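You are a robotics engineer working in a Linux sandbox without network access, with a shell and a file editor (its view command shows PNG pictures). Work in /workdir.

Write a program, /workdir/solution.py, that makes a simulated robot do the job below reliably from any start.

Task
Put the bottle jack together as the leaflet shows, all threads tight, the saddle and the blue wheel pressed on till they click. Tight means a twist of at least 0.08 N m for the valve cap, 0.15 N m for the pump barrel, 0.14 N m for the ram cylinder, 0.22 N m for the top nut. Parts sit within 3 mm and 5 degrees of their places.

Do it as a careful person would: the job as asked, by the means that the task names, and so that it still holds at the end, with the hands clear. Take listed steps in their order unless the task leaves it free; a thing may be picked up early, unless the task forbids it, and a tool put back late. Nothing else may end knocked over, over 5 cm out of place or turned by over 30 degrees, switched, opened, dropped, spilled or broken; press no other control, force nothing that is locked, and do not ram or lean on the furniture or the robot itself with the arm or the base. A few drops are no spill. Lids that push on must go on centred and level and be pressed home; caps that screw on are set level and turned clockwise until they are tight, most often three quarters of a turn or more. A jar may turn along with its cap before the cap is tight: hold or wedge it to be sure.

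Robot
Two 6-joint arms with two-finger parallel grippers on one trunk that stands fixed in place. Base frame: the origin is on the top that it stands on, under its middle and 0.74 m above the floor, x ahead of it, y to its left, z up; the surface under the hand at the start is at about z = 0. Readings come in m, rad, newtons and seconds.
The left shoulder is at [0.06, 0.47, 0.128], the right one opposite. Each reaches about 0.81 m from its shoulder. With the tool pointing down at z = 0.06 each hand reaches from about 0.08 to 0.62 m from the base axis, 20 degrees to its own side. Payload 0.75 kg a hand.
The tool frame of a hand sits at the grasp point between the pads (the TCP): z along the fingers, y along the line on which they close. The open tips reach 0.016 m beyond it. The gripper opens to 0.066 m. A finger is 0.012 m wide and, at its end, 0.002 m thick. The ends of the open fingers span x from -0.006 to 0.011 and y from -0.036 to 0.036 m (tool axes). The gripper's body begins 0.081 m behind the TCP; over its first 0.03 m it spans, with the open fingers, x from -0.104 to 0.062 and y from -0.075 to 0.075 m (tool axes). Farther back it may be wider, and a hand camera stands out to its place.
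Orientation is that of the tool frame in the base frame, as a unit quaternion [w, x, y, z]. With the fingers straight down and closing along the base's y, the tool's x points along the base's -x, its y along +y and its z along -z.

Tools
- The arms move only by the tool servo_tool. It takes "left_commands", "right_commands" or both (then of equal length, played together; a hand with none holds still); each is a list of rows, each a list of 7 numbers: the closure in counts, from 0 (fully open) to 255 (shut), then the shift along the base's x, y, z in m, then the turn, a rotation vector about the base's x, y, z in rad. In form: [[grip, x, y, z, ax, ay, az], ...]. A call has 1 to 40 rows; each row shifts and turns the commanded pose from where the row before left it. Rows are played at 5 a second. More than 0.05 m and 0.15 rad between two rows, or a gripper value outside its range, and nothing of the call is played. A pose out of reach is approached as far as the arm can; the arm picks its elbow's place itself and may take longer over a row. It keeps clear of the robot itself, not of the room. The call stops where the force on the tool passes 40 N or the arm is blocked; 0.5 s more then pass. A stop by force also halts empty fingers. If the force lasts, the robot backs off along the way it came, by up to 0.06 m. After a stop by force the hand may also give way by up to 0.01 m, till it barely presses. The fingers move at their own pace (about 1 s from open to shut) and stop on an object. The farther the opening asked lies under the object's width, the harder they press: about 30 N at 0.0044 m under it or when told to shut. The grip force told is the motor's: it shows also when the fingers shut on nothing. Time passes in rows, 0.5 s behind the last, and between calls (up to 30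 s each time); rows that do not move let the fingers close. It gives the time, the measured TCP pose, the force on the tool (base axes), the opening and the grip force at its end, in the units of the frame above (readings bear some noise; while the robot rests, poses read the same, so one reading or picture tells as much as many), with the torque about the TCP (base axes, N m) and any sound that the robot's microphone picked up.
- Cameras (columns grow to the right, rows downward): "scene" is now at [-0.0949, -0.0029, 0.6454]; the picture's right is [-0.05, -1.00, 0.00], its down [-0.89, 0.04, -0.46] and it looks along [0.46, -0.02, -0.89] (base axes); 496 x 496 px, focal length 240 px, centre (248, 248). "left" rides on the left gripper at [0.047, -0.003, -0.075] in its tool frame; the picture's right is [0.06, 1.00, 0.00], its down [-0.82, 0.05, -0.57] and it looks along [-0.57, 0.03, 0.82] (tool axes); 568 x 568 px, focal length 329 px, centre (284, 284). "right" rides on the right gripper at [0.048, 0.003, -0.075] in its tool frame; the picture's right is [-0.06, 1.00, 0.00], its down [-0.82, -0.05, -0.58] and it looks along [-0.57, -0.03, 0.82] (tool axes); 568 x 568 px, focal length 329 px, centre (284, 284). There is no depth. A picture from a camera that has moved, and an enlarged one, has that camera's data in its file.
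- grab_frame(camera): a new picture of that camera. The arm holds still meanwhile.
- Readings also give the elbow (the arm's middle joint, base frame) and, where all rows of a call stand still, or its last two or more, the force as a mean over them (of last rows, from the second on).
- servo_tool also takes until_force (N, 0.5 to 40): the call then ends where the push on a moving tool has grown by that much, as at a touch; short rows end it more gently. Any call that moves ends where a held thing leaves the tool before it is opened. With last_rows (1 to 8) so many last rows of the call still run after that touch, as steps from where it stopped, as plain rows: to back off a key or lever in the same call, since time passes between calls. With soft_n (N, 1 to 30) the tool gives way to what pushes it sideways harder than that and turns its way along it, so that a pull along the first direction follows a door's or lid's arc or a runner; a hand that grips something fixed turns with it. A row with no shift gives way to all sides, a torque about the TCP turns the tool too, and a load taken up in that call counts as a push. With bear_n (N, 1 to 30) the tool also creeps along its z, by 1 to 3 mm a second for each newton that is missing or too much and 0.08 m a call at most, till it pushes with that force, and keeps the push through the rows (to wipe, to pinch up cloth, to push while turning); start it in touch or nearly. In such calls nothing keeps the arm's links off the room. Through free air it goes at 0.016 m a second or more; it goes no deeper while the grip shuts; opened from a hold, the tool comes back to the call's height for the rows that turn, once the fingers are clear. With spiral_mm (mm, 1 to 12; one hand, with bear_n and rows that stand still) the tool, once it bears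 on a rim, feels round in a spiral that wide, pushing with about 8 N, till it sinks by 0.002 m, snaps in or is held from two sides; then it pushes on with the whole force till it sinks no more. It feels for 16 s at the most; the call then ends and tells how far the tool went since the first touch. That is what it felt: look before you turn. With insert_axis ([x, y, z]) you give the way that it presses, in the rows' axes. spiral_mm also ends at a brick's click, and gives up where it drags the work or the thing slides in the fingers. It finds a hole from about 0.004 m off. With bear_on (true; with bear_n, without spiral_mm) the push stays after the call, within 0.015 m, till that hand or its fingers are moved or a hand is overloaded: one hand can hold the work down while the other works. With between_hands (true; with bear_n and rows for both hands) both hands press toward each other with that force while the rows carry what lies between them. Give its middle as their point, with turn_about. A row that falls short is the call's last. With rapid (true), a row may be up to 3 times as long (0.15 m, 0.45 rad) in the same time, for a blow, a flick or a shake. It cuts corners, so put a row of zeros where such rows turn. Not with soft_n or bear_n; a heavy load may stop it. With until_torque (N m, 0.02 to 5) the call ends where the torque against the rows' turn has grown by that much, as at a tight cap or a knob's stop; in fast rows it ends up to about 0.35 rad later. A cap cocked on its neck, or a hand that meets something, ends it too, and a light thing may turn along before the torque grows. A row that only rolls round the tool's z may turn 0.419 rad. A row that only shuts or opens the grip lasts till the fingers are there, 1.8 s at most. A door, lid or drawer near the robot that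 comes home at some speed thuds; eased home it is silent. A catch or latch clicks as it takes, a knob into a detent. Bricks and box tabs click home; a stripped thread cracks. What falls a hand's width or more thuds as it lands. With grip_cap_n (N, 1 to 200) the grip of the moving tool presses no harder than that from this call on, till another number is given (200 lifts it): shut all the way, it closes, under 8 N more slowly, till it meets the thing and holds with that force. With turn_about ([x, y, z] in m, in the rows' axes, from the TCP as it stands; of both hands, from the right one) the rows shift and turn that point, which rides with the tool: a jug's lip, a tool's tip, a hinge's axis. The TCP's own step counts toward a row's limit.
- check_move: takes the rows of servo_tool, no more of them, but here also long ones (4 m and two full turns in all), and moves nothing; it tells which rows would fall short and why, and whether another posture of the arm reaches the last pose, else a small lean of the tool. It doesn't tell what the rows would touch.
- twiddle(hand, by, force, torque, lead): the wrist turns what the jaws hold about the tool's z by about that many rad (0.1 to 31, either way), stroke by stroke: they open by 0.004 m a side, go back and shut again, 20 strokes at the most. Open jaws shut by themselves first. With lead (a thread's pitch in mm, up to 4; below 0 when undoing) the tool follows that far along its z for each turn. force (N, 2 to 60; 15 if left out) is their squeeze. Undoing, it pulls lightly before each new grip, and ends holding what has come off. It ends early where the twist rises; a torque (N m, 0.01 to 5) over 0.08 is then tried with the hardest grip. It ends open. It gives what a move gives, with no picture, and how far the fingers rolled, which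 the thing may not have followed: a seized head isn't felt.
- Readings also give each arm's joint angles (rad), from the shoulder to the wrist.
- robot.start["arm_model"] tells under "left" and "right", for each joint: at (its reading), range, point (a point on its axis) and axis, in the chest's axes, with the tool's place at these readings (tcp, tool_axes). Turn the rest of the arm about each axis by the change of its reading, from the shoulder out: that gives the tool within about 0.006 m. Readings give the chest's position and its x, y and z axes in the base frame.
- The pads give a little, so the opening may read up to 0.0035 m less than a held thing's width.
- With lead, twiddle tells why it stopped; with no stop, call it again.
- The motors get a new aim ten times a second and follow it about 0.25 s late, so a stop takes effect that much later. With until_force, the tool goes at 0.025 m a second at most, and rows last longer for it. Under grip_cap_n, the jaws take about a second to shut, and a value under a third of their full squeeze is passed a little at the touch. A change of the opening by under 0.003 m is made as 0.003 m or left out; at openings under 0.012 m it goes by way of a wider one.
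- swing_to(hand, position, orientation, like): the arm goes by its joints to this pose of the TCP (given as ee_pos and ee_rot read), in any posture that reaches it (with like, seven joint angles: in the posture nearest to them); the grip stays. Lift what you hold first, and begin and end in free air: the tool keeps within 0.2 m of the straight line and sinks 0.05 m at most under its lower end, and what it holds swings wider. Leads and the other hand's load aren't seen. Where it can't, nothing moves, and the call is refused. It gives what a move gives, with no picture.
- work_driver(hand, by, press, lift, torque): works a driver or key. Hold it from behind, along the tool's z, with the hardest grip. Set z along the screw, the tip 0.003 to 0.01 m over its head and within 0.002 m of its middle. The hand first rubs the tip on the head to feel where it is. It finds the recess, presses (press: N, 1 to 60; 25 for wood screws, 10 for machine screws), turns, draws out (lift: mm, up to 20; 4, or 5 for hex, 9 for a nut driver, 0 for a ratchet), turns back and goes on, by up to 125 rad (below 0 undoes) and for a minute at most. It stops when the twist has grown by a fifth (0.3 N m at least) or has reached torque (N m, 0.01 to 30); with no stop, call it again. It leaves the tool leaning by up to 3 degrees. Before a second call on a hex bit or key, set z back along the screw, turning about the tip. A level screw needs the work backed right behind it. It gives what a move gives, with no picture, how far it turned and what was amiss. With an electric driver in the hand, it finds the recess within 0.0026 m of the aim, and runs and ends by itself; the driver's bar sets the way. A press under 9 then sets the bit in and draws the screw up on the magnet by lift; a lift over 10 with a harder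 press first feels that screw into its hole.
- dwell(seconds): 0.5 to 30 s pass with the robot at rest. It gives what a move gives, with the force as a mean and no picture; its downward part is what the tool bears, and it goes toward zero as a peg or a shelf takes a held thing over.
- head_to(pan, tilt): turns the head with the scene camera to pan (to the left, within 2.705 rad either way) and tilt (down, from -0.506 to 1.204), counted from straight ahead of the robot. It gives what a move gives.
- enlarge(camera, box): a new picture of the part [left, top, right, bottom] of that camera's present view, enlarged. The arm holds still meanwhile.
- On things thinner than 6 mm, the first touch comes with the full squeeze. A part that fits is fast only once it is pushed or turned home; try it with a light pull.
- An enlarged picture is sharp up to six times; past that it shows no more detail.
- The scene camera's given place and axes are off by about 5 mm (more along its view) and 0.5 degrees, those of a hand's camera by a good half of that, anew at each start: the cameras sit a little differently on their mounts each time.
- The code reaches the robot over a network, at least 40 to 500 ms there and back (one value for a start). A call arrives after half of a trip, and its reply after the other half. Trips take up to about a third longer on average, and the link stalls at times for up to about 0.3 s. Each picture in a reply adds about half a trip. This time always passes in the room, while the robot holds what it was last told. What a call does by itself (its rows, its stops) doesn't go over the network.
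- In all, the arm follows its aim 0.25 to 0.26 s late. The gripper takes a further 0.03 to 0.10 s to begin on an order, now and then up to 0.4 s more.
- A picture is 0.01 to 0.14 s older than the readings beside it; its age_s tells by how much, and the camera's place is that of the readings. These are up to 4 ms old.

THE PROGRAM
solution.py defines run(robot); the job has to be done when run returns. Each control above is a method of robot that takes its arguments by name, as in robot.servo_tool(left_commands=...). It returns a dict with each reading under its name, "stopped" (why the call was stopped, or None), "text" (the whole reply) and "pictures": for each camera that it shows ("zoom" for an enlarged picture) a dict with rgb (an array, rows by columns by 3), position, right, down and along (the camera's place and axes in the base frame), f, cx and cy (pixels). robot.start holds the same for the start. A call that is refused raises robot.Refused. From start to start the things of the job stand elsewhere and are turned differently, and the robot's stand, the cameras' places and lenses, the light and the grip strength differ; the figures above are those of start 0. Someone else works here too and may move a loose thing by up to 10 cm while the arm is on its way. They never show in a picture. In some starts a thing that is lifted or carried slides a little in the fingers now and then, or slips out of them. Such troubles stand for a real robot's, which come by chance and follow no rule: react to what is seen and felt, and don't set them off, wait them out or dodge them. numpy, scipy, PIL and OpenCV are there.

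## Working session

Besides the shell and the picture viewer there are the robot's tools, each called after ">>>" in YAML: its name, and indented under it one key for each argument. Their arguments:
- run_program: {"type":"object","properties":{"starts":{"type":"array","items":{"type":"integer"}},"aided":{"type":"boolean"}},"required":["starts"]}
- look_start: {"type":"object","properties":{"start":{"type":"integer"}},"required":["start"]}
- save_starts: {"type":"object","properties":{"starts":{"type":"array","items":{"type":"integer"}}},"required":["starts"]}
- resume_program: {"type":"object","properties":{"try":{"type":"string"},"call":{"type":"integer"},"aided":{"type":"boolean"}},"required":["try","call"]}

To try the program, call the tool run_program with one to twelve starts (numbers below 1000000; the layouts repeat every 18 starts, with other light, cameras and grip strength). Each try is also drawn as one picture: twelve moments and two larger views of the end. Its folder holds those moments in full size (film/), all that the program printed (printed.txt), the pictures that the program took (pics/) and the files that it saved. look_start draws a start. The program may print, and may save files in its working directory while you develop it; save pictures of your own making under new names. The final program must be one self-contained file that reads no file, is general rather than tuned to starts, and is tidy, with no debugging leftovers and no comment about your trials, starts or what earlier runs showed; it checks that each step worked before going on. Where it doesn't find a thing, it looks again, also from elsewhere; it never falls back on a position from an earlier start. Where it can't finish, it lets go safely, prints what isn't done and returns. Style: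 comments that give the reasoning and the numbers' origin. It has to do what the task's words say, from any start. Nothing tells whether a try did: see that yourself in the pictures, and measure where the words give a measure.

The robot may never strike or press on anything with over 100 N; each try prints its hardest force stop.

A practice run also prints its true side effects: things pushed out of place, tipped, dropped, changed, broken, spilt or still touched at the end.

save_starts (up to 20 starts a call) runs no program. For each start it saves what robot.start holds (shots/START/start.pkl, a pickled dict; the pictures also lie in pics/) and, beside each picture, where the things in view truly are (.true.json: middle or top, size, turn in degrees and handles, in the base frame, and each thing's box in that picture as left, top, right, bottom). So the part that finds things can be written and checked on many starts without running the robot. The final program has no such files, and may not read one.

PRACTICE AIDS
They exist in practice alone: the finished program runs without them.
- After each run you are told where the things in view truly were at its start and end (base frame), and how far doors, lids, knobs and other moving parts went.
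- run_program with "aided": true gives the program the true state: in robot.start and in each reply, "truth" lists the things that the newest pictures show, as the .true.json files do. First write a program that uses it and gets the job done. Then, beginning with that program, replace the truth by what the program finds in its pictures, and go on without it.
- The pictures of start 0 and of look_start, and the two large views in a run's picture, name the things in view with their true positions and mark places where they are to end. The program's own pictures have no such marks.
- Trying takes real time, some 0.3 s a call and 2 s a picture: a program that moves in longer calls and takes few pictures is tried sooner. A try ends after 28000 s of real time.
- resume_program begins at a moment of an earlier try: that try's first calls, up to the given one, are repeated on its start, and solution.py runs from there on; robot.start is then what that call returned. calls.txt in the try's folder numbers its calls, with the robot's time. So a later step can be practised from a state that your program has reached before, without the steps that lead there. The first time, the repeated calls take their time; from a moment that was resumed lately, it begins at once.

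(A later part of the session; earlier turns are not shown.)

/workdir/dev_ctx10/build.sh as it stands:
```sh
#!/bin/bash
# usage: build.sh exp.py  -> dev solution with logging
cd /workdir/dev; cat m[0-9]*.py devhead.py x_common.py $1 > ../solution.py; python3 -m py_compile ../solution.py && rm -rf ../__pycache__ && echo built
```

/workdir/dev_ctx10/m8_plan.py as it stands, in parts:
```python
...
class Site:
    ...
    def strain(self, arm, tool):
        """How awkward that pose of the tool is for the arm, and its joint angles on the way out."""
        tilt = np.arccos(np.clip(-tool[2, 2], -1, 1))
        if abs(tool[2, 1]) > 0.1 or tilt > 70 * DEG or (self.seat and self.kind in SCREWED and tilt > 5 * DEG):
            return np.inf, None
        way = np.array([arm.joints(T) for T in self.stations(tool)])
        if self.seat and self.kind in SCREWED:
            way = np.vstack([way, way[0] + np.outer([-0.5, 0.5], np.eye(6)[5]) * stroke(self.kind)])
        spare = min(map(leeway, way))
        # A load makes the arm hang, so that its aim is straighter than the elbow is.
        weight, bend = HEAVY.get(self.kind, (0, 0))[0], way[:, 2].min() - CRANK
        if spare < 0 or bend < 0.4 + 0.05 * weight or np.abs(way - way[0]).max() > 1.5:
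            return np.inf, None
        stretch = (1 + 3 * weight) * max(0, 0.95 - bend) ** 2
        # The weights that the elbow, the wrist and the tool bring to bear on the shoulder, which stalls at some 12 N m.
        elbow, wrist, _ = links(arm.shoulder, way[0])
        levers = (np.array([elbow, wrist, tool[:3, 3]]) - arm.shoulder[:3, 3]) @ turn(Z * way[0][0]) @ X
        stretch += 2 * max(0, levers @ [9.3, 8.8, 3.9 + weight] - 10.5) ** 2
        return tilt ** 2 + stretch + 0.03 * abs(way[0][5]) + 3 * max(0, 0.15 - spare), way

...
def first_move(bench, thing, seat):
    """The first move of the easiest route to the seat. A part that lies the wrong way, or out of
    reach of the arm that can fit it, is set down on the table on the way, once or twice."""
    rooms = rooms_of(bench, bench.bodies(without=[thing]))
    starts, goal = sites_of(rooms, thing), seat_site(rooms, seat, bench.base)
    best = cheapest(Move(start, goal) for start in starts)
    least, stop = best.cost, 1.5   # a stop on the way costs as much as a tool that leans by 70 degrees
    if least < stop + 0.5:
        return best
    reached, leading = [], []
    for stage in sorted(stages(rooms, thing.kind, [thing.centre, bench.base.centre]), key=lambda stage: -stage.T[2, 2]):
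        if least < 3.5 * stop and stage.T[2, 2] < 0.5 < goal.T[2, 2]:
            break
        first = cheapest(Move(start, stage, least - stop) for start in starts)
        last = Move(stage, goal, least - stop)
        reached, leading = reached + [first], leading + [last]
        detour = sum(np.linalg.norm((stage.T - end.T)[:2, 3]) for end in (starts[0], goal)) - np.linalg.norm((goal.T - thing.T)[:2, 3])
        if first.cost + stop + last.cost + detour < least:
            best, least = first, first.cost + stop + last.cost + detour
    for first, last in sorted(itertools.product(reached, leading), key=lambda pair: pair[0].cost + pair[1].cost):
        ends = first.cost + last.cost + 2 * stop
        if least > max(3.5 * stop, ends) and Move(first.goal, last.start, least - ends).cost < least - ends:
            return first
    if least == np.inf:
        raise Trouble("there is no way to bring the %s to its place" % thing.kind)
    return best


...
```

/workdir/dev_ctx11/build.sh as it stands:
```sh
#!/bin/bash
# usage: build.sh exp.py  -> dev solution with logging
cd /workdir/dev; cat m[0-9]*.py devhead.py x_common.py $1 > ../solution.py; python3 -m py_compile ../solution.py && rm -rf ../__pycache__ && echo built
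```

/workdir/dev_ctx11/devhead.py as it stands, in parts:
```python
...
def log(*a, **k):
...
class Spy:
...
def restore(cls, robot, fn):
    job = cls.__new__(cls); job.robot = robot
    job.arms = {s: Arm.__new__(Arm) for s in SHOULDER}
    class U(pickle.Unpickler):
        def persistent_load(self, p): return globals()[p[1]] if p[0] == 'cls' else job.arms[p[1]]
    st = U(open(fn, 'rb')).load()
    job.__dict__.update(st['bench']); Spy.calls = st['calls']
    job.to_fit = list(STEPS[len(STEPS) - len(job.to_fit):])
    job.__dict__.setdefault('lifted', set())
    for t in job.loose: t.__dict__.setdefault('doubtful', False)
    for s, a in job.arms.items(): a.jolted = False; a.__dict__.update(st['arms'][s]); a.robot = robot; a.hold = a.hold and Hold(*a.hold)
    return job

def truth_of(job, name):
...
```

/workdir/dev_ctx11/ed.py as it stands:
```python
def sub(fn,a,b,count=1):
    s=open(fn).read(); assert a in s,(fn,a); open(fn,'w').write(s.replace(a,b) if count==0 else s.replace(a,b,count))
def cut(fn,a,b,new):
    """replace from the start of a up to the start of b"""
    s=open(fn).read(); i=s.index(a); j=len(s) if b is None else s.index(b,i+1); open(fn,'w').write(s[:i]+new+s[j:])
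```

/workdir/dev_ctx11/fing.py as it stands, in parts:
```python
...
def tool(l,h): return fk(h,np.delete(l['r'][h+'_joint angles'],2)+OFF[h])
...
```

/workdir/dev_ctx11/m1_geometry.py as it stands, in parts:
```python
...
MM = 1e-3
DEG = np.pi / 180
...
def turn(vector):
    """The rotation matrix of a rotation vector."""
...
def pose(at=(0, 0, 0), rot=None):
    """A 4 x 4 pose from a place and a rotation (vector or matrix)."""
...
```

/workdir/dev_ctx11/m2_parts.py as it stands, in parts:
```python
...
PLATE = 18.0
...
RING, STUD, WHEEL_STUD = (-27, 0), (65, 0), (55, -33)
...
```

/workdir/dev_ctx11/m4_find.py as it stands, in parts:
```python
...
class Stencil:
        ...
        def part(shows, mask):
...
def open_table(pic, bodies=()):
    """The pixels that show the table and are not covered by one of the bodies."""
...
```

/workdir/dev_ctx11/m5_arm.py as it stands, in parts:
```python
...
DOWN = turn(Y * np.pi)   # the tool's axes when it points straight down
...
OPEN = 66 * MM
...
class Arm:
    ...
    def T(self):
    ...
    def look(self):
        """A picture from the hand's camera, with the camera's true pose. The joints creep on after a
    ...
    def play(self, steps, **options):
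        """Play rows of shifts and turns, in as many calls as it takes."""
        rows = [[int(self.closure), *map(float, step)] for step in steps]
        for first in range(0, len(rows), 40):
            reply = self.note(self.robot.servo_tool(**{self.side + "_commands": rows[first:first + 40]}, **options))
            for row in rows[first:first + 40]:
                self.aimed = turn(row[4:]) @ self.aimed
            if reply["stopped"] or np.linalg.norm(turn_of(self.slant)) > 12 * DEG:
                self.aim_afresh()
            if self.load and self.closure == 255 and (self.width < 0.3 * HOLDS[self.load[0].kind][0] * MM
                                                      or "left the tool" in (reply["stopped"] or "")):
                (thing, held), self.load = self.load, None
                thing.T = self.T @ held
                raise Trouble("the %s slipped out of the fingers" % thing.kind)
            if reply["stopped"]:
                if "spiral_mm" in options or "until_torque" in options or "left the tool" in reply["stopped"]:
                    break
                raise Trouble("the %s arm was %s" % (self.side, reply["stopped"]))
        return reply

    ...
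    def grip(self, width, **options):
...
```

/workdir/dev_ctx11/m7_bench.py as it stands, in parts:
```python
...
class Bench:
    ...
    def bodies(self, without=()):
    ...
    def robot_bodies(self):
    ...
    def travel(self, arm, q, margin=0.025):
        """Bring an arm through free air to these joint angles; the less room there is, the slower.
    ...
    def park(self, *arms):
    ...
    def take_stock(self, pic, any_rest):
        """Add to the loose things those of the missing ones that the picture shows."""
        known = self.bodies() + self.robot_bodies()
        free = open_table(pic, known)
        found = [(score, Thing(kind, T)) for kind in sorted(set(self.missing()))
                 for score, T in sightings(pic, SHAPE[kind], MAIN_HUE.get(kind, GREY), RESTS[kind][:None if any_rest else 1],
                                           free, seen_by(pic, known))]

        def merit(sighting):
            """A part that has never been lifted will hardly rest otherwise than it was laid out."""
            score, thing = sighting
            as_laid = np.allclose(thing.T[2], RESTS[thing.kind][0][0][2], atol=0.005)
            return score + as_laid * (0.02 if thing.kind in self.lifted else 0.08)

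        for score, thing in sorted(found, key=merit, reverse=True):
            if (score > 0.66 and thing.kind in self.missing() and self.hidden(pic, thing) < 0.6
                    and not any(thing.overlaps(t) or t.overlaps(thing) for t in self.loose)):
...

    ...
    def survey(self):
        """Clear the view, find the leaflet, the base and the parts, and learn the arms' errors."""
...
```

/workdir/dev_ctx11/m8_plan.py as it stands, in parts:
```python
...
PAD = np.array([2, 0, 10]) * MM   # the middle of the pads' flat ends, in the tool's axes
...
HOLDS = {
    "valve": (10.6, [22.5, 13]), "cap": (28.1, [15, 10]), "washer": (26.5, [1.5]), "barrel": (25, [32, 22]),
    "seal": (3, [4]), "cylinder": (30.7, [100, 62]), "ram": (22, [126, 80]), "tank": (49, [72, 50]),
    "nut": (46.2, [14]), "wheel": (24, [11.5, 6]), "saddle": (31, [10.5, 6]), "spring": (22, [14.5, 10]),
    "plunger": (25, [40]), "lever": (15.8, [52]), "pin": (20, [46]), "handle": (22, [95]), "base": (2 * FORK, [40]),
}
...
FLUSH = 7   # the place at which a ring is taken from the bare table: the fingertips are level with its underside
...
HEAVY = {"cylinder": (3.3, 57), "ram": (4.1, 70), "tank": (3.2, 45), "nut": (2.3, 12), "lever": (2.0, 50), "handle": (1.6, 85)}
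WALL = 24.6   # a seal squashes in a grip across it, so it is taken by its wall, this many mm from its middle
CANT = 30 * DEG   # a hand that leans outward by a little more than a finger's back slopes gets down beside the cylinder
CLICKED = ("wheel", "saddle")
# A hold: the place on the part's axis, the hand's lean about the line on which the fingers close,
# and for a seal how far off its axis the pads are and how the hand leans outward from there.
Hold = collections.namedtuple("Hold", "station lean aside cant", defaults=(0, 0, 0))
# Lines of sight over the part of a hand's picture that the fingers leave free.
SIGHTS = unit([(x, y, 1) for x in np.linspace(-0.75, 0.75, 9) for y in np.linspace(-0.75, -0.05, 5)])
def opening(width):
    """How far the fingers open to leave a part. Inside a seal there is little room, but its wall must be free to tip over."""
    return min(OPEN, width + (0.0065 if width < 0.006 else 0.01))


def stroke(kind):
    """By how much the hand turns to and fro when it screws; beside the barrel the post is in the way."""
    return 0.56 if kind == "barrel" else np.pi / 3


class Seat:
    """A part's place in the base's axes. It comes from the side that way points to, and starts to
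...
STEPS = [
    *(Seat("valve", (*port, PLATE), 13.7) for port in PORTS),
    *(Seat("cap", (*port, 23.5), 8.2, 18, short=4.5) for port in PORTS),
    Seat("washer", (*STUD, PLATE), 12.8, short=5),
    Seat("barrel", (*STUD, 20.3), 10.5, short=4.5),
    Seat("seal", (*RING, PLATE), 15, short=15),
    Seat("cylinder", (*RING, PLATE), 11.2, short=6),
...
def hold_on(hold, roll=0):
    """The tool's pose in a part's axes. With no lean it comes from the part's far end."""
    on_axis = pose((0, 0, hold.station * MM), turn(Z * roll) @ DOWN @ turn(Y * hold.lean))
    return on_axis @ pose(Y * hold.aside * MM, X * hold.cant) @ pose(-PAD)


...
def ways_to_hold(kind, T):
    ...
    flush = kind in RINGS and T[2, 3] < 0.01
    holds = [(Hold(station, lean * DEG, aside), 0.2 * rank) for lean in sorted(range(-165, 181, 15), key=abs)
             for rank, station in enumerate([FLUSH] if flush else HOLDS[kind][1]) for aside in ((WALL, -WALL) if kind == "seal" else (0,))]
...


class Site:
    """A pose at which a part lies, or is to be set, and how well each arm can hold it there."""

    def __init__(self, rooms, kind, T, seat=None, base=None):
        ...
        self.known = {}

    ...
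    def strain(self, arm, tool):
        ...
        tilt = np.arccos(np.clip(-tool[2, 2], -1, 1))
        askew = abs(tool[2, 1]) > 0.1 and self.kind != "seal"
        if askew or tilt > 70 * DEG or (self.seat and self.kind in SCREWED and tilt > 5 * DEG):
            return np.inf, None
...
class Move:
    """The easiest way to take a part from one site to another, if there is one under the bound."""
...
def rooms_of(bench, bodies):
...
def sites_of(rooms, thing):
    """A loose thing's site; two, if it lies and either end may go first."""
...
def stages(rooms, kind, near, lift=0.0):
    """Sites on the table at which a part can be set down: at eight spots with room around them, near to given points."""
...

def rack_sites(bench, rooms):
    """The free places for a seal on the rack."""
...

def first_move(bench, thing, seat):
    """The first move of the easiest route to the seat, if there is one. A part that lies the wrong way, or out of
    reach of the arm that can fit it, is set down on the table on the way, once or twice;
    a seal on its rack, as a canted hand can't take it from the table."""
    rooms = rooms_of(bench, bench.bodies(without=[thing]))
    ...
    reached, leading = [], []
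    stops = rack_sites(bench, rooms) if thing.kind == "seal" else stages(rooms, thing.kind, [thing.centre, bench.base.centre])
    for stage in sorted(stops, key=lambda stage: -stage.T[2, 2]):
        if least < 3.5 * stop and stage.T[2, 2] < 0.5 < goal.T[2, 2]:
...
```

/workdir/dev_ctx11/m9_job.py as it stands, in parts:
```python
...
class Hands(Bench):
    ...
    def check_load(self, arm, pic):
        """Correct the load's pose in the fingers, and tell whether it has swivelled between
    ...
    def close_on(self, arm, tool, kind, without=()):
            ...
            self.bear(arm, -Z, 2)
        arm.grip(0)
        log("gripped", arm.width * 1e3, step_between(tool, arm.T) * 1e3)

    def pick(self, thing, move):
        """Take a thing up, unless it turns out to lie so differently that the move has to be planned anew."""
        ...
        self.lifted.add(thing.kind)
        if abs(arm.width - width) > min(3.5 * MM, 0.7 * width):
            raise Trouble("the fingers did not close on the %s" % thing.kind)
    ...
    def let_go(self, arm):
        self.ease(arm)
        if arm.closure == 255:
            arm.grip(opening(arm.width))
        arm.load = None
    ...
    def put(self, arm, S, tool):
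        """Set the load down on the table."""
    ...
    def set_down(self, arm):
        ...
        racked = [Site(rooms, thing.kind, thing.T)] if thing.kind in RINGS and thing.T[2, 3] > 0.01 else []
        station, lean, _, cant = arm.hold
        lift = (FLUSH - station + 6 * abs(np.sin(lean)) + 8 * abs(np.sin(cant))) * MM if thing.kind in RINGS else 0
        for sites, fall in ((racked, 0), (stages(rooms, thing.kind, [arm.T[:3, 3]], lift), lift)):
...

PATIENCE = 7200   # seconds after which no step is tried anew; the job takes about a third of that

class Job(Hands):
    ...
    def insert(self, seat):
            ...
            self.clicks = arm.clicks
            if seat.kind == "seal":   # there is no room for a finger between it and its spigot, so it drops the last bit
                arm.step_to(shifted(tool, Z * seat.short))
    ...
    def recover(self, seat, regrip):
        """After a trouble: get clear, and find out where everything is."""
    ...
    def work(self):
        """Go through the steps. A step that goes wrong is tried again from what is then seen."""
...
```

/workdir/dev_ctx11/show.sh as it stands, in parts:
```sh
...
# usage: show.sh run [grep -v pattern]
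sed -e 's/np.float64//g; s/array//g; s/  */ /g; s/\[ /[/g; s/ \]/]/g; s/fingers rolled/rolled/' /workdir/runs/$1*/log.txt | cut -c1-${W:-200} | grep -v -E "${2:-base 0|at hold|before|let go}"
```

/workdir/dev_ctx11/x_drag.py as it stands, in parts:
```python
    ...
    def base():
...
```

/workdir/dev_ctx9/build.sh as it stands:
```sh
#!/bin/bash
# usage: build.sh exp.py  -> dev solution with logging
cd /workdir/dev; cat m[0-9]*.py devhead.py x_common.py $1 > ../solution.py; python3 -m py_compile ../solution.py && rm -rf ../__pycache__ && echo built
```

```bash
cd /workdir/dev; cat > /tmp/e.py <<'E'
from ed import *
f='m8_plan.py'
sub(f,'"seal": (3, [4]),','"seal": (53.5, [4]),')
cut(f,'WALL = 24.6 ','CLICKED =','''# A seal squashes by 10 mm for each newton. The fingers close round it only to this width, at which it is
# still nearly round, and is held with several times its weight.
PINCH = 49.5 * MM
''')
cut(f,'# A hold: the place','# Lines of sight','''# A hold: the place on the part's axis, and the hand's lean about the line on which the fingers close.
Hold = collections.namedtuple("Hold", "station lean", defaults=(0,))
''')
cut(f,'    """How far the fingers open to leave','\n\ndef stroke','''    """How far the fingers open to leave a part."""
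    return min(OPEN, width + 0.01)
''')
sub(f,'Seat("seal", (*RING, PLATE), 15, short=15)','Seat("seal", (*RING, PLATE), 13, short=10)')
sub(f,'''    on_axis = pose((0, 0, hold.station * MM), turn(Z * roll) @ DOWN @ turn(Y * hold.lean))
    return on_axis @ pose(Y * hold.aside * MM, X * hold.cant) @ pose(-PAD)''','''    return pose((0, 0, hold.station * MM), turn(Z * roll) @ DOWN @ turn(Y * hold.lean)) @ pose(-PAD)''')
cut(f,'    holds = [(Hold(station, lean * DEG, aside)','\n\nclass Site','''    return [(Hold(station, lean * DEG), 0.2 * rank) for lean in sorted(range(-165, 181, 15), key=abs)
            for rank, station in enumerate([FLUSH] if flush else HOLDS[kind][1])]
''')
sub(f,'''        askew = abs(tool[2, 1]) > 0.1 and self.kind != "seal"
        if askew or tilt''','''        if abs(tool[2, 1]) > 0.1 or tilt''')
cut(f,'def rack_sites','def first_move','')
sub(f,'''is set down on the table on the way, once or twice;
    a seal on its rack, as a canted hand can't take it from the table."""''','''is set down on the table on the way, once or twice."""''')
sub(f,'''    stops = rack_sites(bench, rooms) if thing.kind == "seal" else stages(rooms, thing.kind, [thing.centre, bench.base.centre])
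    for stage in sorted(stops, key''','''    for stage in sorted(stages(rooms, thing.kind, [thing.centre, bench.base.centre]), key''')
f='m9_job.py'
sub(f,'''        arm.grip(0)
        log("gripped"''','''        arm.grip(PINCH if kind == "seal" else 0)
        log("gripped"''')
sub(f,'if abs(arm.width - width) > min(3.5 * MM, 0.7 * width):','if thing.kind != "seal" and abs(arm.width - width) > 3.5 * MM:')
sub(f,'''        if arm.closure == 255:
            arm.grip(opening(arm.width))''','''        if arm.load or arm.closure == 255:
            arm.grip(opening(max(arm.width, HOLDS[arm.load[0].kind][0] * MM if arm.load else 0)))''')
sub(f,'''        station, lean, _, cant = arm.hold
        lift = (FLUSH - station + 6 * abs(np.sin(lean)) + 8 * abs(np.sin(cant))) * MM''','''        lift = (FLUSH - arm.hold.station + 6 * abs(np.sin(arm.hold.lean))) * MM''')
sub(f,'PATIENCE = 7200','WALL = 24.6   # mm from a seal\'s middle to that of its wall\nPATIENCE = 7200')
sub(f,"# there is no room for a finger between it and its spigot, so it drops the last bit","# it goes onto its spigot only once it has sprung back round")
f='m5_arm.py'
sub(f,'''            if self.load and self.closure == 255 and (self.width < 0.3 * HOLDS[self.load[0].kind][0] * MM
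                                                      or "left the tool" in (reply["stopped"] or "")):''','''            if self.load and (self.width < 0.3 * HOLDS[self.load[0].kind][0] * MM or "left the tool" in (reply["stopped"] or "")):''')
f='m7_bench.py'
sub(f,'''        free = open_table(pic, known)
''','''        free = open_table(pic, self.bodies(without=self.fixtures[1:]) + self.robot_bodies())   # rings lie on the rack
''')
sub('devhead.py','Hold(*a.hold)','Hold(*a.hold[:2])')
E
python3 /tmp/e.py; cat > x_ring2.py <<'E'


def begin(job):
    global PINCH, PATIENCE
    job.survey()
    chance = np.random.default_rng(int(abs(job.base.T[0, 3]) * 1e7))
    for pinch in chance.permutation([51.5, 49.5, 47]):
        PINCH = pinch * MM
        try:
            thing = next(t for t in job.loose if t.kind == "seal")
            rooms = rooms_of(job, job.bodies(without=[thing]))
            site = sites_of(rooms, thing)[0]
            move = Move(site, site)
            arm = move.arm
            if not job.pick(thing, move):
                continue
            q = arm.q
            job.park(arm)
            job.travel(arm, q)
            job.check_load(arm, arm.look())
            log("PINCH", pinch, arm.width * 1e3, move.hold, [(t["centre"], t["tilt"], t.get("size")) for t in Spy.truth if "seal" in t["name"]])
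            job.put(arm, thing.T, move.take)
        except Trouble as t:
            log("TROUBLE", t)
            job.recover(STEPS[6], False)
    PINCH = 49.5 * MM
    job.to_fit = list(STEPS[6:11])
    PATIENCE = 1200
    try:
        job.work()
    except Trouble as t:
        log("GAVE UP", t)
    log("final", truth_of(job, "seal"))
    job.to_fit = []
    return job
E
./build.sh x_ring2.py; export OMP_NUM_THREADS=1; sed -n 60,90p t_fake.py; timeout 550 python3 t_fake.py 043_start54/state_0.pkl | tail -5
```

```text
built
    job,r=setup(sys.argv[1])
    while job.to_fit:
        seat=job.to_fit[0]; t=time.time(); n=r.n
        if seat.kind=='seal': LIES[:]=[pose((0.004,0.002,0)),pose((0,0,0.003))]; H[:]=[0.009]
        job.fit_part(seat); print(seat.kind,r.n-n,round(time.time()-t,1),flush=True)
    job.leave()
    job,r=setup(sys.argv[1])
    for kind in ('washer','seal','ram'):
        seat=next(s for s in STEPS if s.kind==kind)
        arm,tool=job.fetch(seat); job.set_down(arm); print('set down',kind,job.loose[-1].T[:3,3])
    arm,tool=job.fetch(STEPS[4]); job.set_down=lambda arm:(_ for _ in ()).throw(Trouble('x')); job.leave(); print('left',arm.load)
handle 41 7.8
set down washer [0.36 0.11 0.02]
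set down seal [0.37 0.17 0.02]
set down ram [ 0.15 -0.1   0.  ]
left NoneTraceback (most recent call last):
  File "/tmp/e.py", line 1, in <module>
    from ed import *
ModuleNotFoundError: No module named 'ed'
```

```bash
cd /workdir/dev; python3 - < /tmp/e.py && ./build.sh x_ring2.py; export OMP_NUM_THREADS=1; timeout 550 python3 t_fake.py 043_start54/state_0.pkl | tail -22 | tr '\n' ';'
```

```text
built
valve 23 1.2;cap 53 1.8;cap 53 1.6;washer 23 2.3;barrel 65 7.7;seal 63 2.1;cylinder 67 4.3;ram 24 1.2;tank 34 1.6;seal 68 1.8;nut 54 1.1;wheel 42 16.4;saddle 26 1.2;spring 23 1.9;plunger 26 2.0;lever 27 6.7;pin 39 6.6;handle 41 7.1;set down washer [0.36 0.11 0.02];set down seal [0.37 0.17 0.02];set down ram [ 0.15 -0.1   0.  ];left None;
```

>>> run_program:
  starts: [97,103,100,101,91,95,98,106]
  aided: true

```text
start 97: the program ran to its end; ended at 810 s after 633 calls; force stops 0; side effects: none; picture: runs/048_start97/film.png
truly, at the start (base frame, m): jack base middle [0.235, 0.009, 0.051], turned -90.0 degrees; copper washer middle [0.343, 0.158, 0.017], turned -91.0 degrees; return spring middle [0.441, -0.229, 0.01], turned -162.0 degrees; pump plunger middle [0.328, -0.07, 0.021], turned 6.0 degrees; tank seal middle [0.363, 0.296, 0.019], turned -91.0 degrees; tank seal middle [0.362, 0.216, 0.019], turned -91.0 degrees; jack ram middle [0.393, -0.21, 0.073], turned -112.0 degrees; oil tank middle [0.473, 0.281, 0.045], turned -148.0 degrees; pump lever middle [0.36, 0.039, 0.009], turned 16.0 degrees; pivot pin middle [0.327, -0.153, 0.01], turned 114.0 degrees; jack handle middle [0.075, -0.26, 0.011], turned -167.0 degrees; valve cap middle [0.17, 0.351, 0.013], turned 36.0 degrees; valve cap middle [0.254, 0.422,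 0.013], turned -14.0 degrees; pump barrel middle [0.105, -0.063, 0.013], turned 46.0 degrees; ram cylinder middle [0.189, 0.236, 0.015], turned -14.0 degrees; top nut middle [0.076, 0.251, 0.013], turned -72.0 degrees
truly, at the end (base frame, m): jack base middle [0.235, 0.009, 0.051], turned -90.0 degrees; check valve middle [0.138, 0.005, 0.012], turned 72.0 degrees; check valve middle [0.208, -0.243, 0.012], turned -177.0 degrees; copper washer middle [0.341, 0.159, 0.017], turned -91.0 degrees; pump plunger middle [0.328, -0.07, 0.021], turned 6.0 degrees; tank seal middle [0.361, 0.296, 0.019], turned -81.0 degrees; tank seal middle [0.362, 0.212, 0.019], turned -75.0 degrees; jack ram middle [0.393, -0.21, 0.073], turned -112.0 degrees; oil tank middle [0.473, 0.281, 0.045], turned -148.0 degrees; pump lever middle [0.36, 0.039, 0.009], turned 16.0 degrees; pivot pin middle [0.327, -0.153, 0.01], turned 114.0 degrees; jack handle middle [0.075, -0.26, 0.011], turned -167.0 degrees; valve cap middle [0.17, 0.351, 0.013], turned 36.0 degrees; valve cap middle [0.254, 0.422, 0.013], turned -14.0 degrees; pump barrel middle [0.105, -0.063, 0.013], turned 46.0 degrees; ram cylinder middle [0.189, 0.236, 0.015], turned -14.0 degrees
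Trouble with the seal: the seal is not on its seat.
Trouble with the seal: the seal is not on its seat.
Trouble with the seal: the seal is not on its seat.
Trouble with the seal: the seal is not on its seat.
Trouble with the seal: the seal is not on its seat.
Trouble with the seal: the seal is not on its seat.
Trouble with the seal: the seal is not on its seat.
Trouble with the seal: the seal is not on its seat.
The jack is put together.

start 103: the program ran to its end; ended at 931 s after 657 calls; force stops 0; side effects: none; picture: runs/048_start103/film.png
truly, at the start (base frame, m): jack base middle [0.331, 0.073, 0.051], turned -1.0 degrees; check valve middle [0.403, -0.019, 0.012], turned -26.0 degrees; copper washer middle [0.458, 0.224, 0.017], turned -89.0 degrees; return spring middle [0.251, -0.034, 0.01], turned -46.0 degrees; pump plunger middle [0.395, 0.21, 0.021], turned 41.0 degrees; tank seal middle [0.473, 0.363, 0.019], turned -89.0 degrees; tank seal middle [0.475, 0.283, 0.019], turned -89.0 degrees; jack ram middle [0.385, -0.143, 0.073], turned -71.0 degrees; oil tank middle [0.181, 0.094, 0.045], turned -148.0 degrees; pump lever middle [0.295, -0.173, 0.009], turned -141.0 degrees; pivot pin middle [0.404, -0.296, 0.01], turned 144.0 degrees; jack handle middle [0.492, -0.215, 0.011], turned 92.0 degrees; valve cap middle [0.291, 0.328, 0.013], turned -133.0 degrees; valve cap middle [0.134, 0.344, 0.013], turned -80.0 degrees; pump barrel middle [0.073, -0.065, 0.013], turned 173.0 degrees; ram cylinder middle [0.495, 0.077, 0.015], turned 70.0 degrees
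truly, at the end (base frame, m): jack base middle [0.33, 0.102, 0.051], turned 38.0 degrees; return spring middle [0.251, -0.034, 0.01], turned -46.0 degrees; pump plunger middle [0.395, 0.21, 0.021], turned 41.0 degrees; tank seal middle [0.473, 0.361, 0.019], turned -86.0 degrees; tank seal middle [0.476, 0.281, 0.019], turned -81.0 degrees; jack ram middle [0.385, -0.143, 0.073], turned -71.0 degrees; oil tank middle [0.181, 0.094, 0.045], turned -148.0 degrees; pump lever middle [0.295, -0.173, 0.009], turned -141.0 degrees; pivot pin middle [0.404, -0.296, 0.01], turned 144.0 degrees; jack handle middle [0.492, -0.215, 0.011], turned 92.0 degrees; valve cap middle [0.291, 0.328, 0.013], turned -133.0 degrees; valve cap middle [0.134, 0.344, 0.013], turned -80.0 degrees; pump barrel middle [0.073, -0.065, 0.013], turned 173.0 degrees; ram cylinder middle [0.495, 0.077, 0.015], turned 70.0 degrees; top nut middle [0.307, 0.436, 0.013], turned 98.0 degrees; jack saddle middle [0.325, -0.024, 0.008], turned 43.0 degrees
Trouble with the seal: the seal is not on its seat.
Trouble with the seal: the seal is not on its seat.
Trouble with the seal: the seal is not on its seat.
Trouble with the seal: the seal is not on its seat.
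Trouble with the seal: the seal is not on its seat.
Trouble with the seal: the seal is not on its seat.
Trouble with the seal: the seal is not on its seat.
Trouble with the seal: the seal is not on its seat.
The jack is put together.

start 100: the program ran to its end; ended at 901 s after 611 calls; force stops 0; side effects: none; picture: runs/048_start100/film.png
truly, at the start (base frame, m): jack base middle [0.282, 0.088, 0.051], turned 32.0 degrees; copper washer middle [0.452, 0.219, 0.017], turned -90.0 degrees; return spring middle [0.213, -0.245, 0.01], turned -139.0 degrees; pump plunger middle [0.642, 0.386, 0.021], turned 15.0 degrees; tank seal middle [0.47, 0.357, 0.019], turned -90.0 degrees; tank seal middle [0.47, 0.277, 0.019], turned -90.0 degrees; jack ram middle [0.445, -0.23, 0.073], turned -123.0 degrees; oil tank middle [0.377, 0.337, 0.045], turned 79.0 degrees; pump lever middle [0.21, -0.128, 0.009], turned 154.0 degrees; pivot pin middle [0.298, -0.219, 0.01], turned -110.0 degrees; jack handle middle [0.459, -0.4, 0.011], turned 118.0 degrees; valve cap middle [0.144, 0.274, 0.013], turned 131.0 degrees; valve cap middle [0.457, 0.429, 0.013], turned -9.0 degrees; pump barrel middle [0.119, 0.129, 0.013], turned 139.0 degrees; ram cylinder middle [0.404, -0.041, 0.015], turned 22.0 degrees; top nut middle [0.288, 0.439, 0.013], turned 8.0 degrees
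truly, at the end (base frame, m): jack base middle [0.282, 0.088, 0.051], turned 32.0 degrees; check valve middle [0.405, 0.149, 0.012], turned -159.0 degrees; copper washer middle [0.454, 0.218, 0.017], turned -90.0 degrees; return spring middle [0.213, -0.245, 0.01], turned -139.0 degrees; pump plunger middle [0.642, 0.386, 0.021], turned 15.0 degrees; tank seal middle [0.472, 0.357, 0.019], turned -90.0 degrees; tank seal middle [0.468, 0.28, 0.019], turned -86.0 degrees; jack ram middle [0.445, -0.23, 0.073], turned -123.0 degrees; oil tank middle [0.377, 0.337, 0.045], turned 79.0 degrees; pump lever middle [0.21, -0.128, 0.009], turned 154.0 degrees; pivot pin middle [0.298, -0.219, 0.01], turned -110.0 degrees; jack handle middle [0.459, -0.4, 0.011], turned 118.0 degrees; valve cap middle [0.144, 0.274, 0.013], turned 131.0 degrees; valve cap middle [0.457, 0.429, 0.013], turned -9.0 degrees; pump barrel middle [0.119, 0.129, 0.013], turned 139.0 degrees; ram cylinder middle [0.404, -0.041, 0.015], turned 22.0 degrees
Trouble with the seal: the seal is not on its seat.
Trouble with the seal: the seal is not on its seat.
Trouble with the seal: the seal is not on its seat.
Trouble with the seal: the seal is not on its seat.
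Trouble with the seal: the seal is not on its seat.
Trouble with the seal: the seal is not on its seat.
Trouble with the seal: the seal is not on its seat.
Trouble with the seal: the seal is not on its seat.
The jack is put together.

start 101: the program ran to its end; ended at 863 s after 568 calls; force stops 0; side effects: none; picture: runs/048_start101/film.png
truly, at the start (base frame, m): jack base middle [0.346, 0.018, 0.051], turned -93.0 degrees; check valve middle [0.441, -0.096, 0.012], turned -74.0 degrees; check valve middle [0.248, 0.071, 0.012], turned -131.0 degrees; copper washer middle [0.443, 0.172, 0.017], turned -90.0 degrees; return spring middle [0.453, -0.036, 0.01], turned -107.0 degrees; pump plunger middle [0.494, 0.042, 0.021], turned -60.0 degrees; tank seal middle [0.461, 0.31, 0.019], turned -90.0 degrees; tank seal middle [0.461, 0.23, 0.019], turned -90.0 degrees; jack ram middle [0.426, -0.158, 0.073], turned -120.0 degrees; oil tank middle [0.188, 0.01, 0.045], turned -52.0 degrees; pump lever middle [0.108, -0.283, 0.009], turned 34.0 degrees; pivot pin middle [0.322, -0.221, 0.01], turned 20.0 degrees; jack handle middle [0.424, -0.255, 0.011], turned -42.0 degrees; valve cap middle [0.381, 0.316, 0.013], turned 138.0 degrees; valve cap middle [0.343, 0.229, 0.013], turned 34.0 degrees; pump barrel middle [0.428, -0.362, 0.013], turned -70.0 degrees
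truly, at the end (base frame, m): jack base middle [0.346, 0.018, 0.051], turned -93.0 degrees; copper washer middle [0.443, 0.172, 0.017], turned -90.0 degrees; return spring middle [0.453, -0.036, 0.01], turned -107.0 degrees; pump plunger middle [0.494, 0.042, 0.021], turned -60.0 degrees; tank seal middle [0.461, 0.31, 0.019], turned -89.0 degrees; tank seal middle [0.46, 0.233, 0.019], turned -90.0 degrees; jack ram middle [0.426, -0.158, 0.073], turned -120.0 degrees; oil tank middle [0.188, 0.01, 0.045], turned -52.0 degrees; pump lever middle [0.108, -0.283, 0.009], turned 34.0 degrees; pivot pin middle [0.322, -0.221, 0.01], turned 20.0 degrees; jack handle middle [0.424, -0.255, 0.011], turned -42.0 degrees; valve cap middle [0.381, 0.316, 0.013], turned 138.0 degrees; valve cap middle [0.343, 0.229, 0.013], turned 34.0 degrees; pump barrel middle [0.428, -0.362, 0.013], turned -70.0 degrees; ram cylinder middle [0.082, 0.284, 0.015], turned 63.0 degrees; top nut middle [0.233, 0.27, 0.013], turned -102.0 degrees
Trouble with the seal: the seal is not on its seat.
Trouble with the seal: the seal is not on its seat.
Trouble with the seal: the seal is not on its seat.
Trouble with the seal: the seal is not on its seat.
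Trouble with the seal: the seal is not on its seat.
Trouble with the seal: the seal is not on its seat.
Trouble with the seal: the seal is not on its seat.
Trouble with the seal: the seal is not on its seat.
The jack is put together.

start 91: the program ran to its end; ended at 1203 s after 750 calls; force stops 0; side effects: none; picture: runs/048_start91/film.png
truly, at the start (base frame, m): jack base middle [0.19, -0.024, 0.051], turned 96.0 degrees; check valve middle [0.307, 0.163, 0.012], turned 97.0 degrees; copper washer middle [0.385, 0.112, 0.017], turned -98.0 degrees; return spring middle [0.384, -0.291, 0.01], turned 3.0 degrees; pump plunger middle [0.312, 0.041, 0.021], turned -65.0 degrees; tank seal middle [0.421, 0.246, 0.019], turned -98.0 degrees; tank seal middle [0.41, 0.167, 0.019], turned -98.0 degrees; jack ram middle [0.374, -0.226, 0.073], turned -73.0 degrees; oil tank middle [0.518, 0.218, 0.045], turned -39.0 degrees; pump lever middle [0.187, -0.329, 0.009], turned -3.0 degrees; pivot pin middle [0.519, -0.312, 0.01], turned 174.0 degrees; jack handle middle [0.38, -0.408, 0.011], turned -109.0 degrees; valve cap middle [0.236, 0.172, 0.013], turned -68.0 degrees; valve cap middle [0.235, 0.257, 0.013], turned 49.0 degrees; pump barrel middle [0.306, -0.064, 0.013], turned -119.0 degrees; ram cylinder middle [0.446, 0.366, 0.015], turned 14.0 degrees
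truly, at the end (base frame, m): jack base middle [0.19, -0.024, 0.051], turned 96.0 degrees; check valve middle [0.362, 0.343, 0.012], turned -144.0 degrees; check valve middle [0.307, 0.163, 0.012], turned 97.0 degrees; copper washer middle [0.386, 0.113, 0.017], turned -98.0 degrees; return spring middle [0.384, -0.291, 0.01], turned 3.0 degrees; pump plunger middle [0.312, 0.041, 0.021], turned -65.0 degrees; tank seal middle [0.422, 0.247, 0.019], turned -97.0 degrees; tank seal middle [0.431, 0.149, 0.014], turned -59.0 degrees; jack ram middle [0.374, -0.226, 0.073], turned -73.0 degrees; oil tank middle [0.518, 0.218, 0.045], turned -39.0 degrees; pump lever middle [0.187, -0.329, 0.009], turned -3.0 degrees; pivot pin middle [0.519, -0.312, 0.01], turned 174.0 degrees; jack handle middle [0.38, -0.408, 0.011], turned -109.0 degrees; valve cap middle [0.236, 0.172, 0.013], turned -68.0 degrees; valve cap middle [0.235, 0.257, 0.013], turned 49.0 degrees; pump barrel middle [0.306, -0.064, 0.013], turned -119.0 degrees
Trouble with the seal: the seal is not on its seat.
Trouble with the seal: the seal is not on its seat.
Trouble with the seal: the seal is not on its seat.
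Trouble with the seal: the seal is not on its seat.
Trouble with the seal: the seal is not on its seat.
Trouble with the seal: the seal is not on its seat.
Trouble with the seal: the seal is not on its seat.
Trouble with the seal: the seal is not on its seat.
The jack is put together.

start 95: the program ran to its end; ended at 915 s after 655 calls; force stops 0; side effects: none; picture: runs/048_start95/film.png
truly, at the start (base frame, m): jack base middle [0.159, -0.023, 0.051], turned 139.0 degrees; check valve middle [0.28, -0.22, 0.012], turned -93.0 degrees; return spring middle [0.12, -0.236, 0.01], turned -45.0 degrees; pump plunger middle [0.339, 0.049, 0.021], turned 72.0 degrees; tank seal middle [0.42, 0.307, 0.019], turned -90.0 degrees; tank seal middle [0.42, 0.227, 0.019], turned -90.0 degrees; jack ram middle [0.423, -0.257, 0.073], turned -87.0 degrees; oil tank middle [0.409, 0.059, 0.045], turned -22.0 degrees; pump lever middle [0.312, -0.273, 0.009], turned 24.0 degrees; pivot pin middle [0.112, -0.298, 0.01], turned -85.0 degrees; jack handle middle [0.38, -0.395, 0.011], turned -161.0 degrees; valve cap middle [0.284, 0.167, 0.013], turned 159.0 degrees; valve cap middle [0.471, 0.435, 0.013], turned -178.0 degrees; pump barrel middle [0.326, -0.189, 0.013], turned 92.0 degrees; ram cylinder middle [0.349, -0.061, 0.015], turned -130.0 degrees; top nut middle [0.042, 0.182, 0.013], turned 19.0 degrees
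truly, at the end (base frame, m): jack base middle [0.159, -0.023, 0.051], turned 139.0 degrees; check valve middle [0.28, -0.22, 0.012], turned -93.0 degrees; copper washer middle [0.401, 0.171, 0.017], turned -88.0 degrees; return spring middle [0.12, -0.236, 0.01], turned -45.0 degrees; pump plunger middle [0.339, 0.049, 0.021], turned 72.0 degrees; tank seal middle [0.413, 0.307, 0.019], turned -87.0 degrees; tank seal middle [0.412, 0.233, 0.019], turned -91.0 degrees; jack ram middle [0.423, -0.257, 0.073], turned -87.0 degrees; oil tank middle [0.409, 0.059, 0.045], turned -22.0 degrees; pump lever middle [0.312, -0.273, 0.009], turned 24.0 degrees; pivot pin middle [0.112, -0.298, 0.01], turned -85.0 degrees; jack handle middle [0.38, -0.395, 0.011], turned -161.0 degrees; valve cap middle [0.284, 0.167, 0.013], turned 159.0 degrees; valve cap middle [0.471, 0.435, 0.013], turned -178.0 degrees; pump barrel middle [0.326, -0.189, 0.013], turned 92.0 degrees; ram cylinder middle [0.349, -0.061, 0.015], turned -130.0 degrees
Trouble with the seal: the seal is not on its seat.
Trouble with the seal: the seal is not on its seat.
Trouble with the seal: the seal is not on its seat.
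Trouble with the seal: the seal is not on its seat.
Trouble with the seal: the seal is not on its seat.
Trouble with the seal: the seal is not on its seat.
Trouble with the seal: the seal is not on its seat.
Trouble with the seal: the seal is not on its seat.
The jack is put together.

start 98: the program ran to its end; ended at 1226 s after 987 calls; force stops 0; side effects: none; picture: runs/048_start98/film.png
truly, at the start (base frame, m): jack base middle [0.232, 0.176, 0.051], turned -25.0 degrees; copper washer middle [0.411, 0.25, 0.017], turned -90.0 degrees; return spring middle [0.306, -0.182, 0.01], turned -114.0 degrees; pump plunger middle [0.244, 0.374, 0.021], turned 22.0 degrees; tank seal middle [0.428, 0.388, 0.019], turned -90.0 degrees; tank seal middle [0.428, 0.308, 0.019], turned -90.0 degrees; jack ram middle [0.346, -0.099, 0.073], turned -79.0 degrees; oil tank middle [0.373, 0.018, 0.045], turned 125.0 degrees; pump lever middle [0.155, -0.064, 0.009], turned -150.0 degrees; pivot pin middle [0.397, -0.07, 0.01], turned 3.0 degrees; jack handle middle [0.296, -0.292, 0.011], turned -143.0 degrees; valve cap middle [0.44, -0.008, 0.013], turned -85.0 degrees; valve cap middle [0.026, 0.189, 0.013], turned -56.0 degrees; pump barrel middle [0.16, -0.205, 0.013], turned -72.0 degrees; ram cylinder middle [0.539, 0.385, 0.015], turned 125.0 degrees; top nut middle [0.318, 0.407, 0.013], turned -159.0 degrees
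truly, at the end (base frame, m): jack base middle [0.259, 0.205, 0.051], turned -51.0 degrees; check valve middle [0.235, 0.065, 0.012], turned -167.0 degrees; copper washer middle [0.422, 0.255, 0.017], turned -91.0 degrees; return spring middle [0.306, -0.182, 0.01], turned -114.0 degrees; pump plunger middle [0.244, 0.374, 0.021], turned 22.0 degrees; tank seal middle [0.443, 0.395, 0.019], turned -90.0 degrees; tank seal middle [0.431, 0.314, 0.019], turned -90.0 degrees; jack ram middle [0.346, -0.099, 0.073], turned -79.0 degrees; oil tank middle [0.373, 0.018, 0.045], turned 125.0 degrees; pump lever middle [0.155, -0.064, 0.009], turned -150.0 degrees; pivot pin middle [0.397, -0.07, 0.01], turned 3.0 degrees; jack handle middle [0.296, -0.292, 0.011], turned -143.0 degrees; valve cap middle [0.44, -0.008, 0.013], turned -85.0 degrees; valve cap middle [0.026, 0.189, 0.013], turned -56.0 degrees; pump barrel middle [0.16, -0.205, 0.013], turned -72.0 degrees; ram cylinder middle [0.539, 0.385, 0.015], turned 125.0 degrees
Trouble with the seal: the seal is not on its seat.
Trouble with the seal: the seal is not on its seat.
Trouble with the seal: the seal is not on its seat.
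Trouble with the seal: the seal is not on its seat.
Trouble with the seal: the seal is not on its seat.
Trouble with the seal: the seal is not on its seat.
Trouble with the seal: the seal is not on its seat.
Trouble with the seal: the seal is not on its seat.
The jack is put together.

start 106: the program ran to its end; ended at 1037 s after 731 calls; force stops 0; side effects: none; picture: runs/048_start106/film.png
truly, at the start (base frame, m): jack base middle [0.406, 0.014, 0.051], turned 22.0 degrees; check valve middle [0.437, -0.181, 0.012], turned -50.0 degrees; check valve middle [0.209, 0.262, 0.012], turned -27.0 degrees; copper washer middle [0.452, 0.169, 0.017], turned -90.0 degrees; return spring middle [0.292, -0.358, 0.01], turned -100.0 degrees; pump plunger middle [0.359, 0.137, 0.021], turned -60.0 degrees; tank seal middle [0.47, 0.307, 0.019], turned -90.0 degrees; tank seal middle [0.47, 0.227, 0.019], turned -90.0 degrees; jack ram middle [0.442, -0.237, 0.073], turned -65.0 degrees; oil tank middle [0.402, 0.441, 0.045], turned 175.0 degrees; pump lever middle [0.279, -0.17, 0.009], turned -71.0 degrees; pivot pin middle [0.101, -0.36, 0.01], turned 89.0 degrees; jack handle middle [0.473, -0.353, 0.011], turned -156.0 degrees; valve cap middle [0.284, 0.371, 0.013], turned -92.0 degrees; valve cap middle [0.287, 0.169, 0.013], turned -147.0 degrees; pump barrel middle [0.203, -0.02, 0.013], turned -141.0 degrees
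truly, at the end (base frame, m): jack base middle [0.302, 0.037, 0.051], turned -53.0 degrees; check valve middle [0.209, 0.262, 0.012], turned -27.0 degrees; copper washer middle [0.449, 0.17, 0.017], turned -90.0 degrees; return spring middle [0.292, -0.358, 0.01], turned -100.0 degrees; pump plunger middle [0.359, 0.137, 0.021], turned -60.0 degrees; tank seal middle [0.466, 0.306, 0.019], turned -89.0 degrees; tank seal middle [0.462, 0.209, 0.018], turned -90.0 degrees; jack ram middle [0.442, -0.237, 0.073], turned -65.0 degrees; oil tank middle [0.402, 0.441, 0.045], turned 175.0 degrees; pump lever middle [0.279, -0.17, 0.009], turned -71.0 degrees; pivot pin middle [0.101, -0.36, 0.01], turned 89.0 degrees; jack handle middle [0.473, -0.353, 0.011], turned -156.0 degrees; valve cap middle [0.284, 0.371, 0.013], turned -92.0 degrees; valve cap middle [0.287, 0.169, 0.013], turned -147.0 degrees; pump barrel middle [0.203, -0.02, 0.013], turned -141.0 degrees; ram cylinder middle [0.178, 0.158, 0.015], turned -106.0 degrees
Trouble with the seal: the seal is not on its seat.
Trouble with the seal: the seal is not on its seat.
Trouble with the seal: the seal is not on its seat.
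Trouble with the seal: the seal is not on its seat.
Trouble with the seal: the seal is not on its seat.
Trouble with the seal: the seal is not on its seat.
Trouble with the seal: the seal is not on its seat.
Trouble with the seal: the seal is not on its seat.
The jack is put together.
```

```bash
cd /workdir/dev; grep -h PINCH ../runs/048*/log.txt | sed 's/np.float64//g; s/, \[0.053, 0.053, 0.005\]//g; s/Hold(station=//' | cut -c1-150 | sort -k3 | head -30; export OMP_NUM_THREADS=1; python3 v.py 047_start100 73lr,108lr,177lr 430
```

```text
[79] PINCH 47.000 46.900 4, lean=0.0) [([0.42, 0.305, 0.019], 0), ([0.42, 0.227, 0.019], 0)]
[95] PINCH 47.000 47.000 4, lean=0.0) [([0.363, 0.296, 0.019], 0), ([0.361, 0.216, 0.019], 0)]
[73] PINCH 47.000 47.000 4, lean=0.0) [([0.43, 0.391, 0.019], 0), ([0.428, 0.308, 0.019], 0)]
[101] PINCH 47.000 47.000 4, lean=0.0) [([0.461, 0.31, 0.019], 0), ([0.461, 0.231, 0.019], 0)]
[141] PINCH 47.000 47.000 4, lean=0.0) [([0.466, 0.307, 0.019], 0), ([0.47, 0.225, 0.019], 0)]
[133] PINCH 47.000 47.000 4, lean=0.0) [([0.469, 0.358, 0.019], 0), ([0.469, 0.278, 0.019], 0)]
[70] PINCH 47.000 47.000 4, lean=0.0) [([0.473, 0.363, 0.019], 0), ([0.475, 0.282, 0.019], 0)]
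[97] PINCH 47.000 47.100 4, lean=0.0) [([0.421, 0.246, 0.019], 0), ([0.411, 0.167, 0.019], 0)]
[111] PINCH 49.500 48.900 4, lean=0.0) [([0.466, 0.307, 0.019], 0), ([0.467, 0.228, 0.019], 0)]
[122] PINCH 49.500 49.000 4, lean=0.0) [([0.362, 0.295, 0.019], 0), ([0.361, 0.216, 0.019], 0)]
[118] PINCH 49.500 49.000 4, lean=0.0) [([0.418, 0.305, 0.019], 0), ([0.417, 0.229, 0.019], 0)]
[70] PINCH 49.500 49.000 4, lean=0.0) [([0.421, 0.246, 0.019], 0), ([0.411, 0.168, 0.019], 0)]
[126] PINCH 49.500 49.000 4, lean=0.0) [([0.431, 0.391, 0.019], 0), ([0.427, 0.31, 0.019], 0)]
[127] PINCH 49.500 49.000 4, lean=0.0) [([0.461, 0.31, 0.019], 0), ([0.458, 0.233, 0.019], 0)]
[74] PINCH 49.500 49.000 4, lean=0.0) [([0.47, 0.357, 0.019], 0), ([0.471, 0.277, 0.019], 0)]
[97] PINCH 49.500 49.400 4, lean=0.0) [([0.473, 0.362, 0.019], 0), ([0.475, 0.282, 0.019], 0)]
[156] PINCH 51.500 49.900 4, lean=0.0) [([0.362, 0.294, 0.019], 0), ([0.361, 0.216, 0.019], 0)]
[127] PINCH 51.500 50.900 4, lean=0.0) [([0.42, 0.245, 0.019], 0), ([0.411, 0.17, 0.019], 0)]
[150] PINCH 51.500 51.000 4, lean=0.0) [([0.414, 0.306, 0.019], 0), ([0.414, 0.231, 0.019], 0)]
[100] PINCH 51.500 51.000 4, lean=0.0) [([0.43, 0.391, 0.019], 0), ([0.427, 0.31, 0.019], 0)]
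[71] PINCH 51.500 51.000 4, lean=0.0) [([0.461, 0.31, 0.019], 0), ([0.461, 0.231, 0.019], 0)]
[106] PINCH 51.500 51.000 4, lean=0.0) [([0.469, 0.358, 0.019], 0), ([0.47, 0.278, 0.019], 0)]
[74] PINCH 51.500 51.000 4, lean=0.0) [([0.47, 0.307, 0.019], 0), ([0.47, 0.226, 0.019], 0)]
[131] PINCH 51.500 52.700 4, lean=0.0) [([0.473, 0.362, 0.019], 0), ([0.476, 0.281, 0.019], 0)]
```

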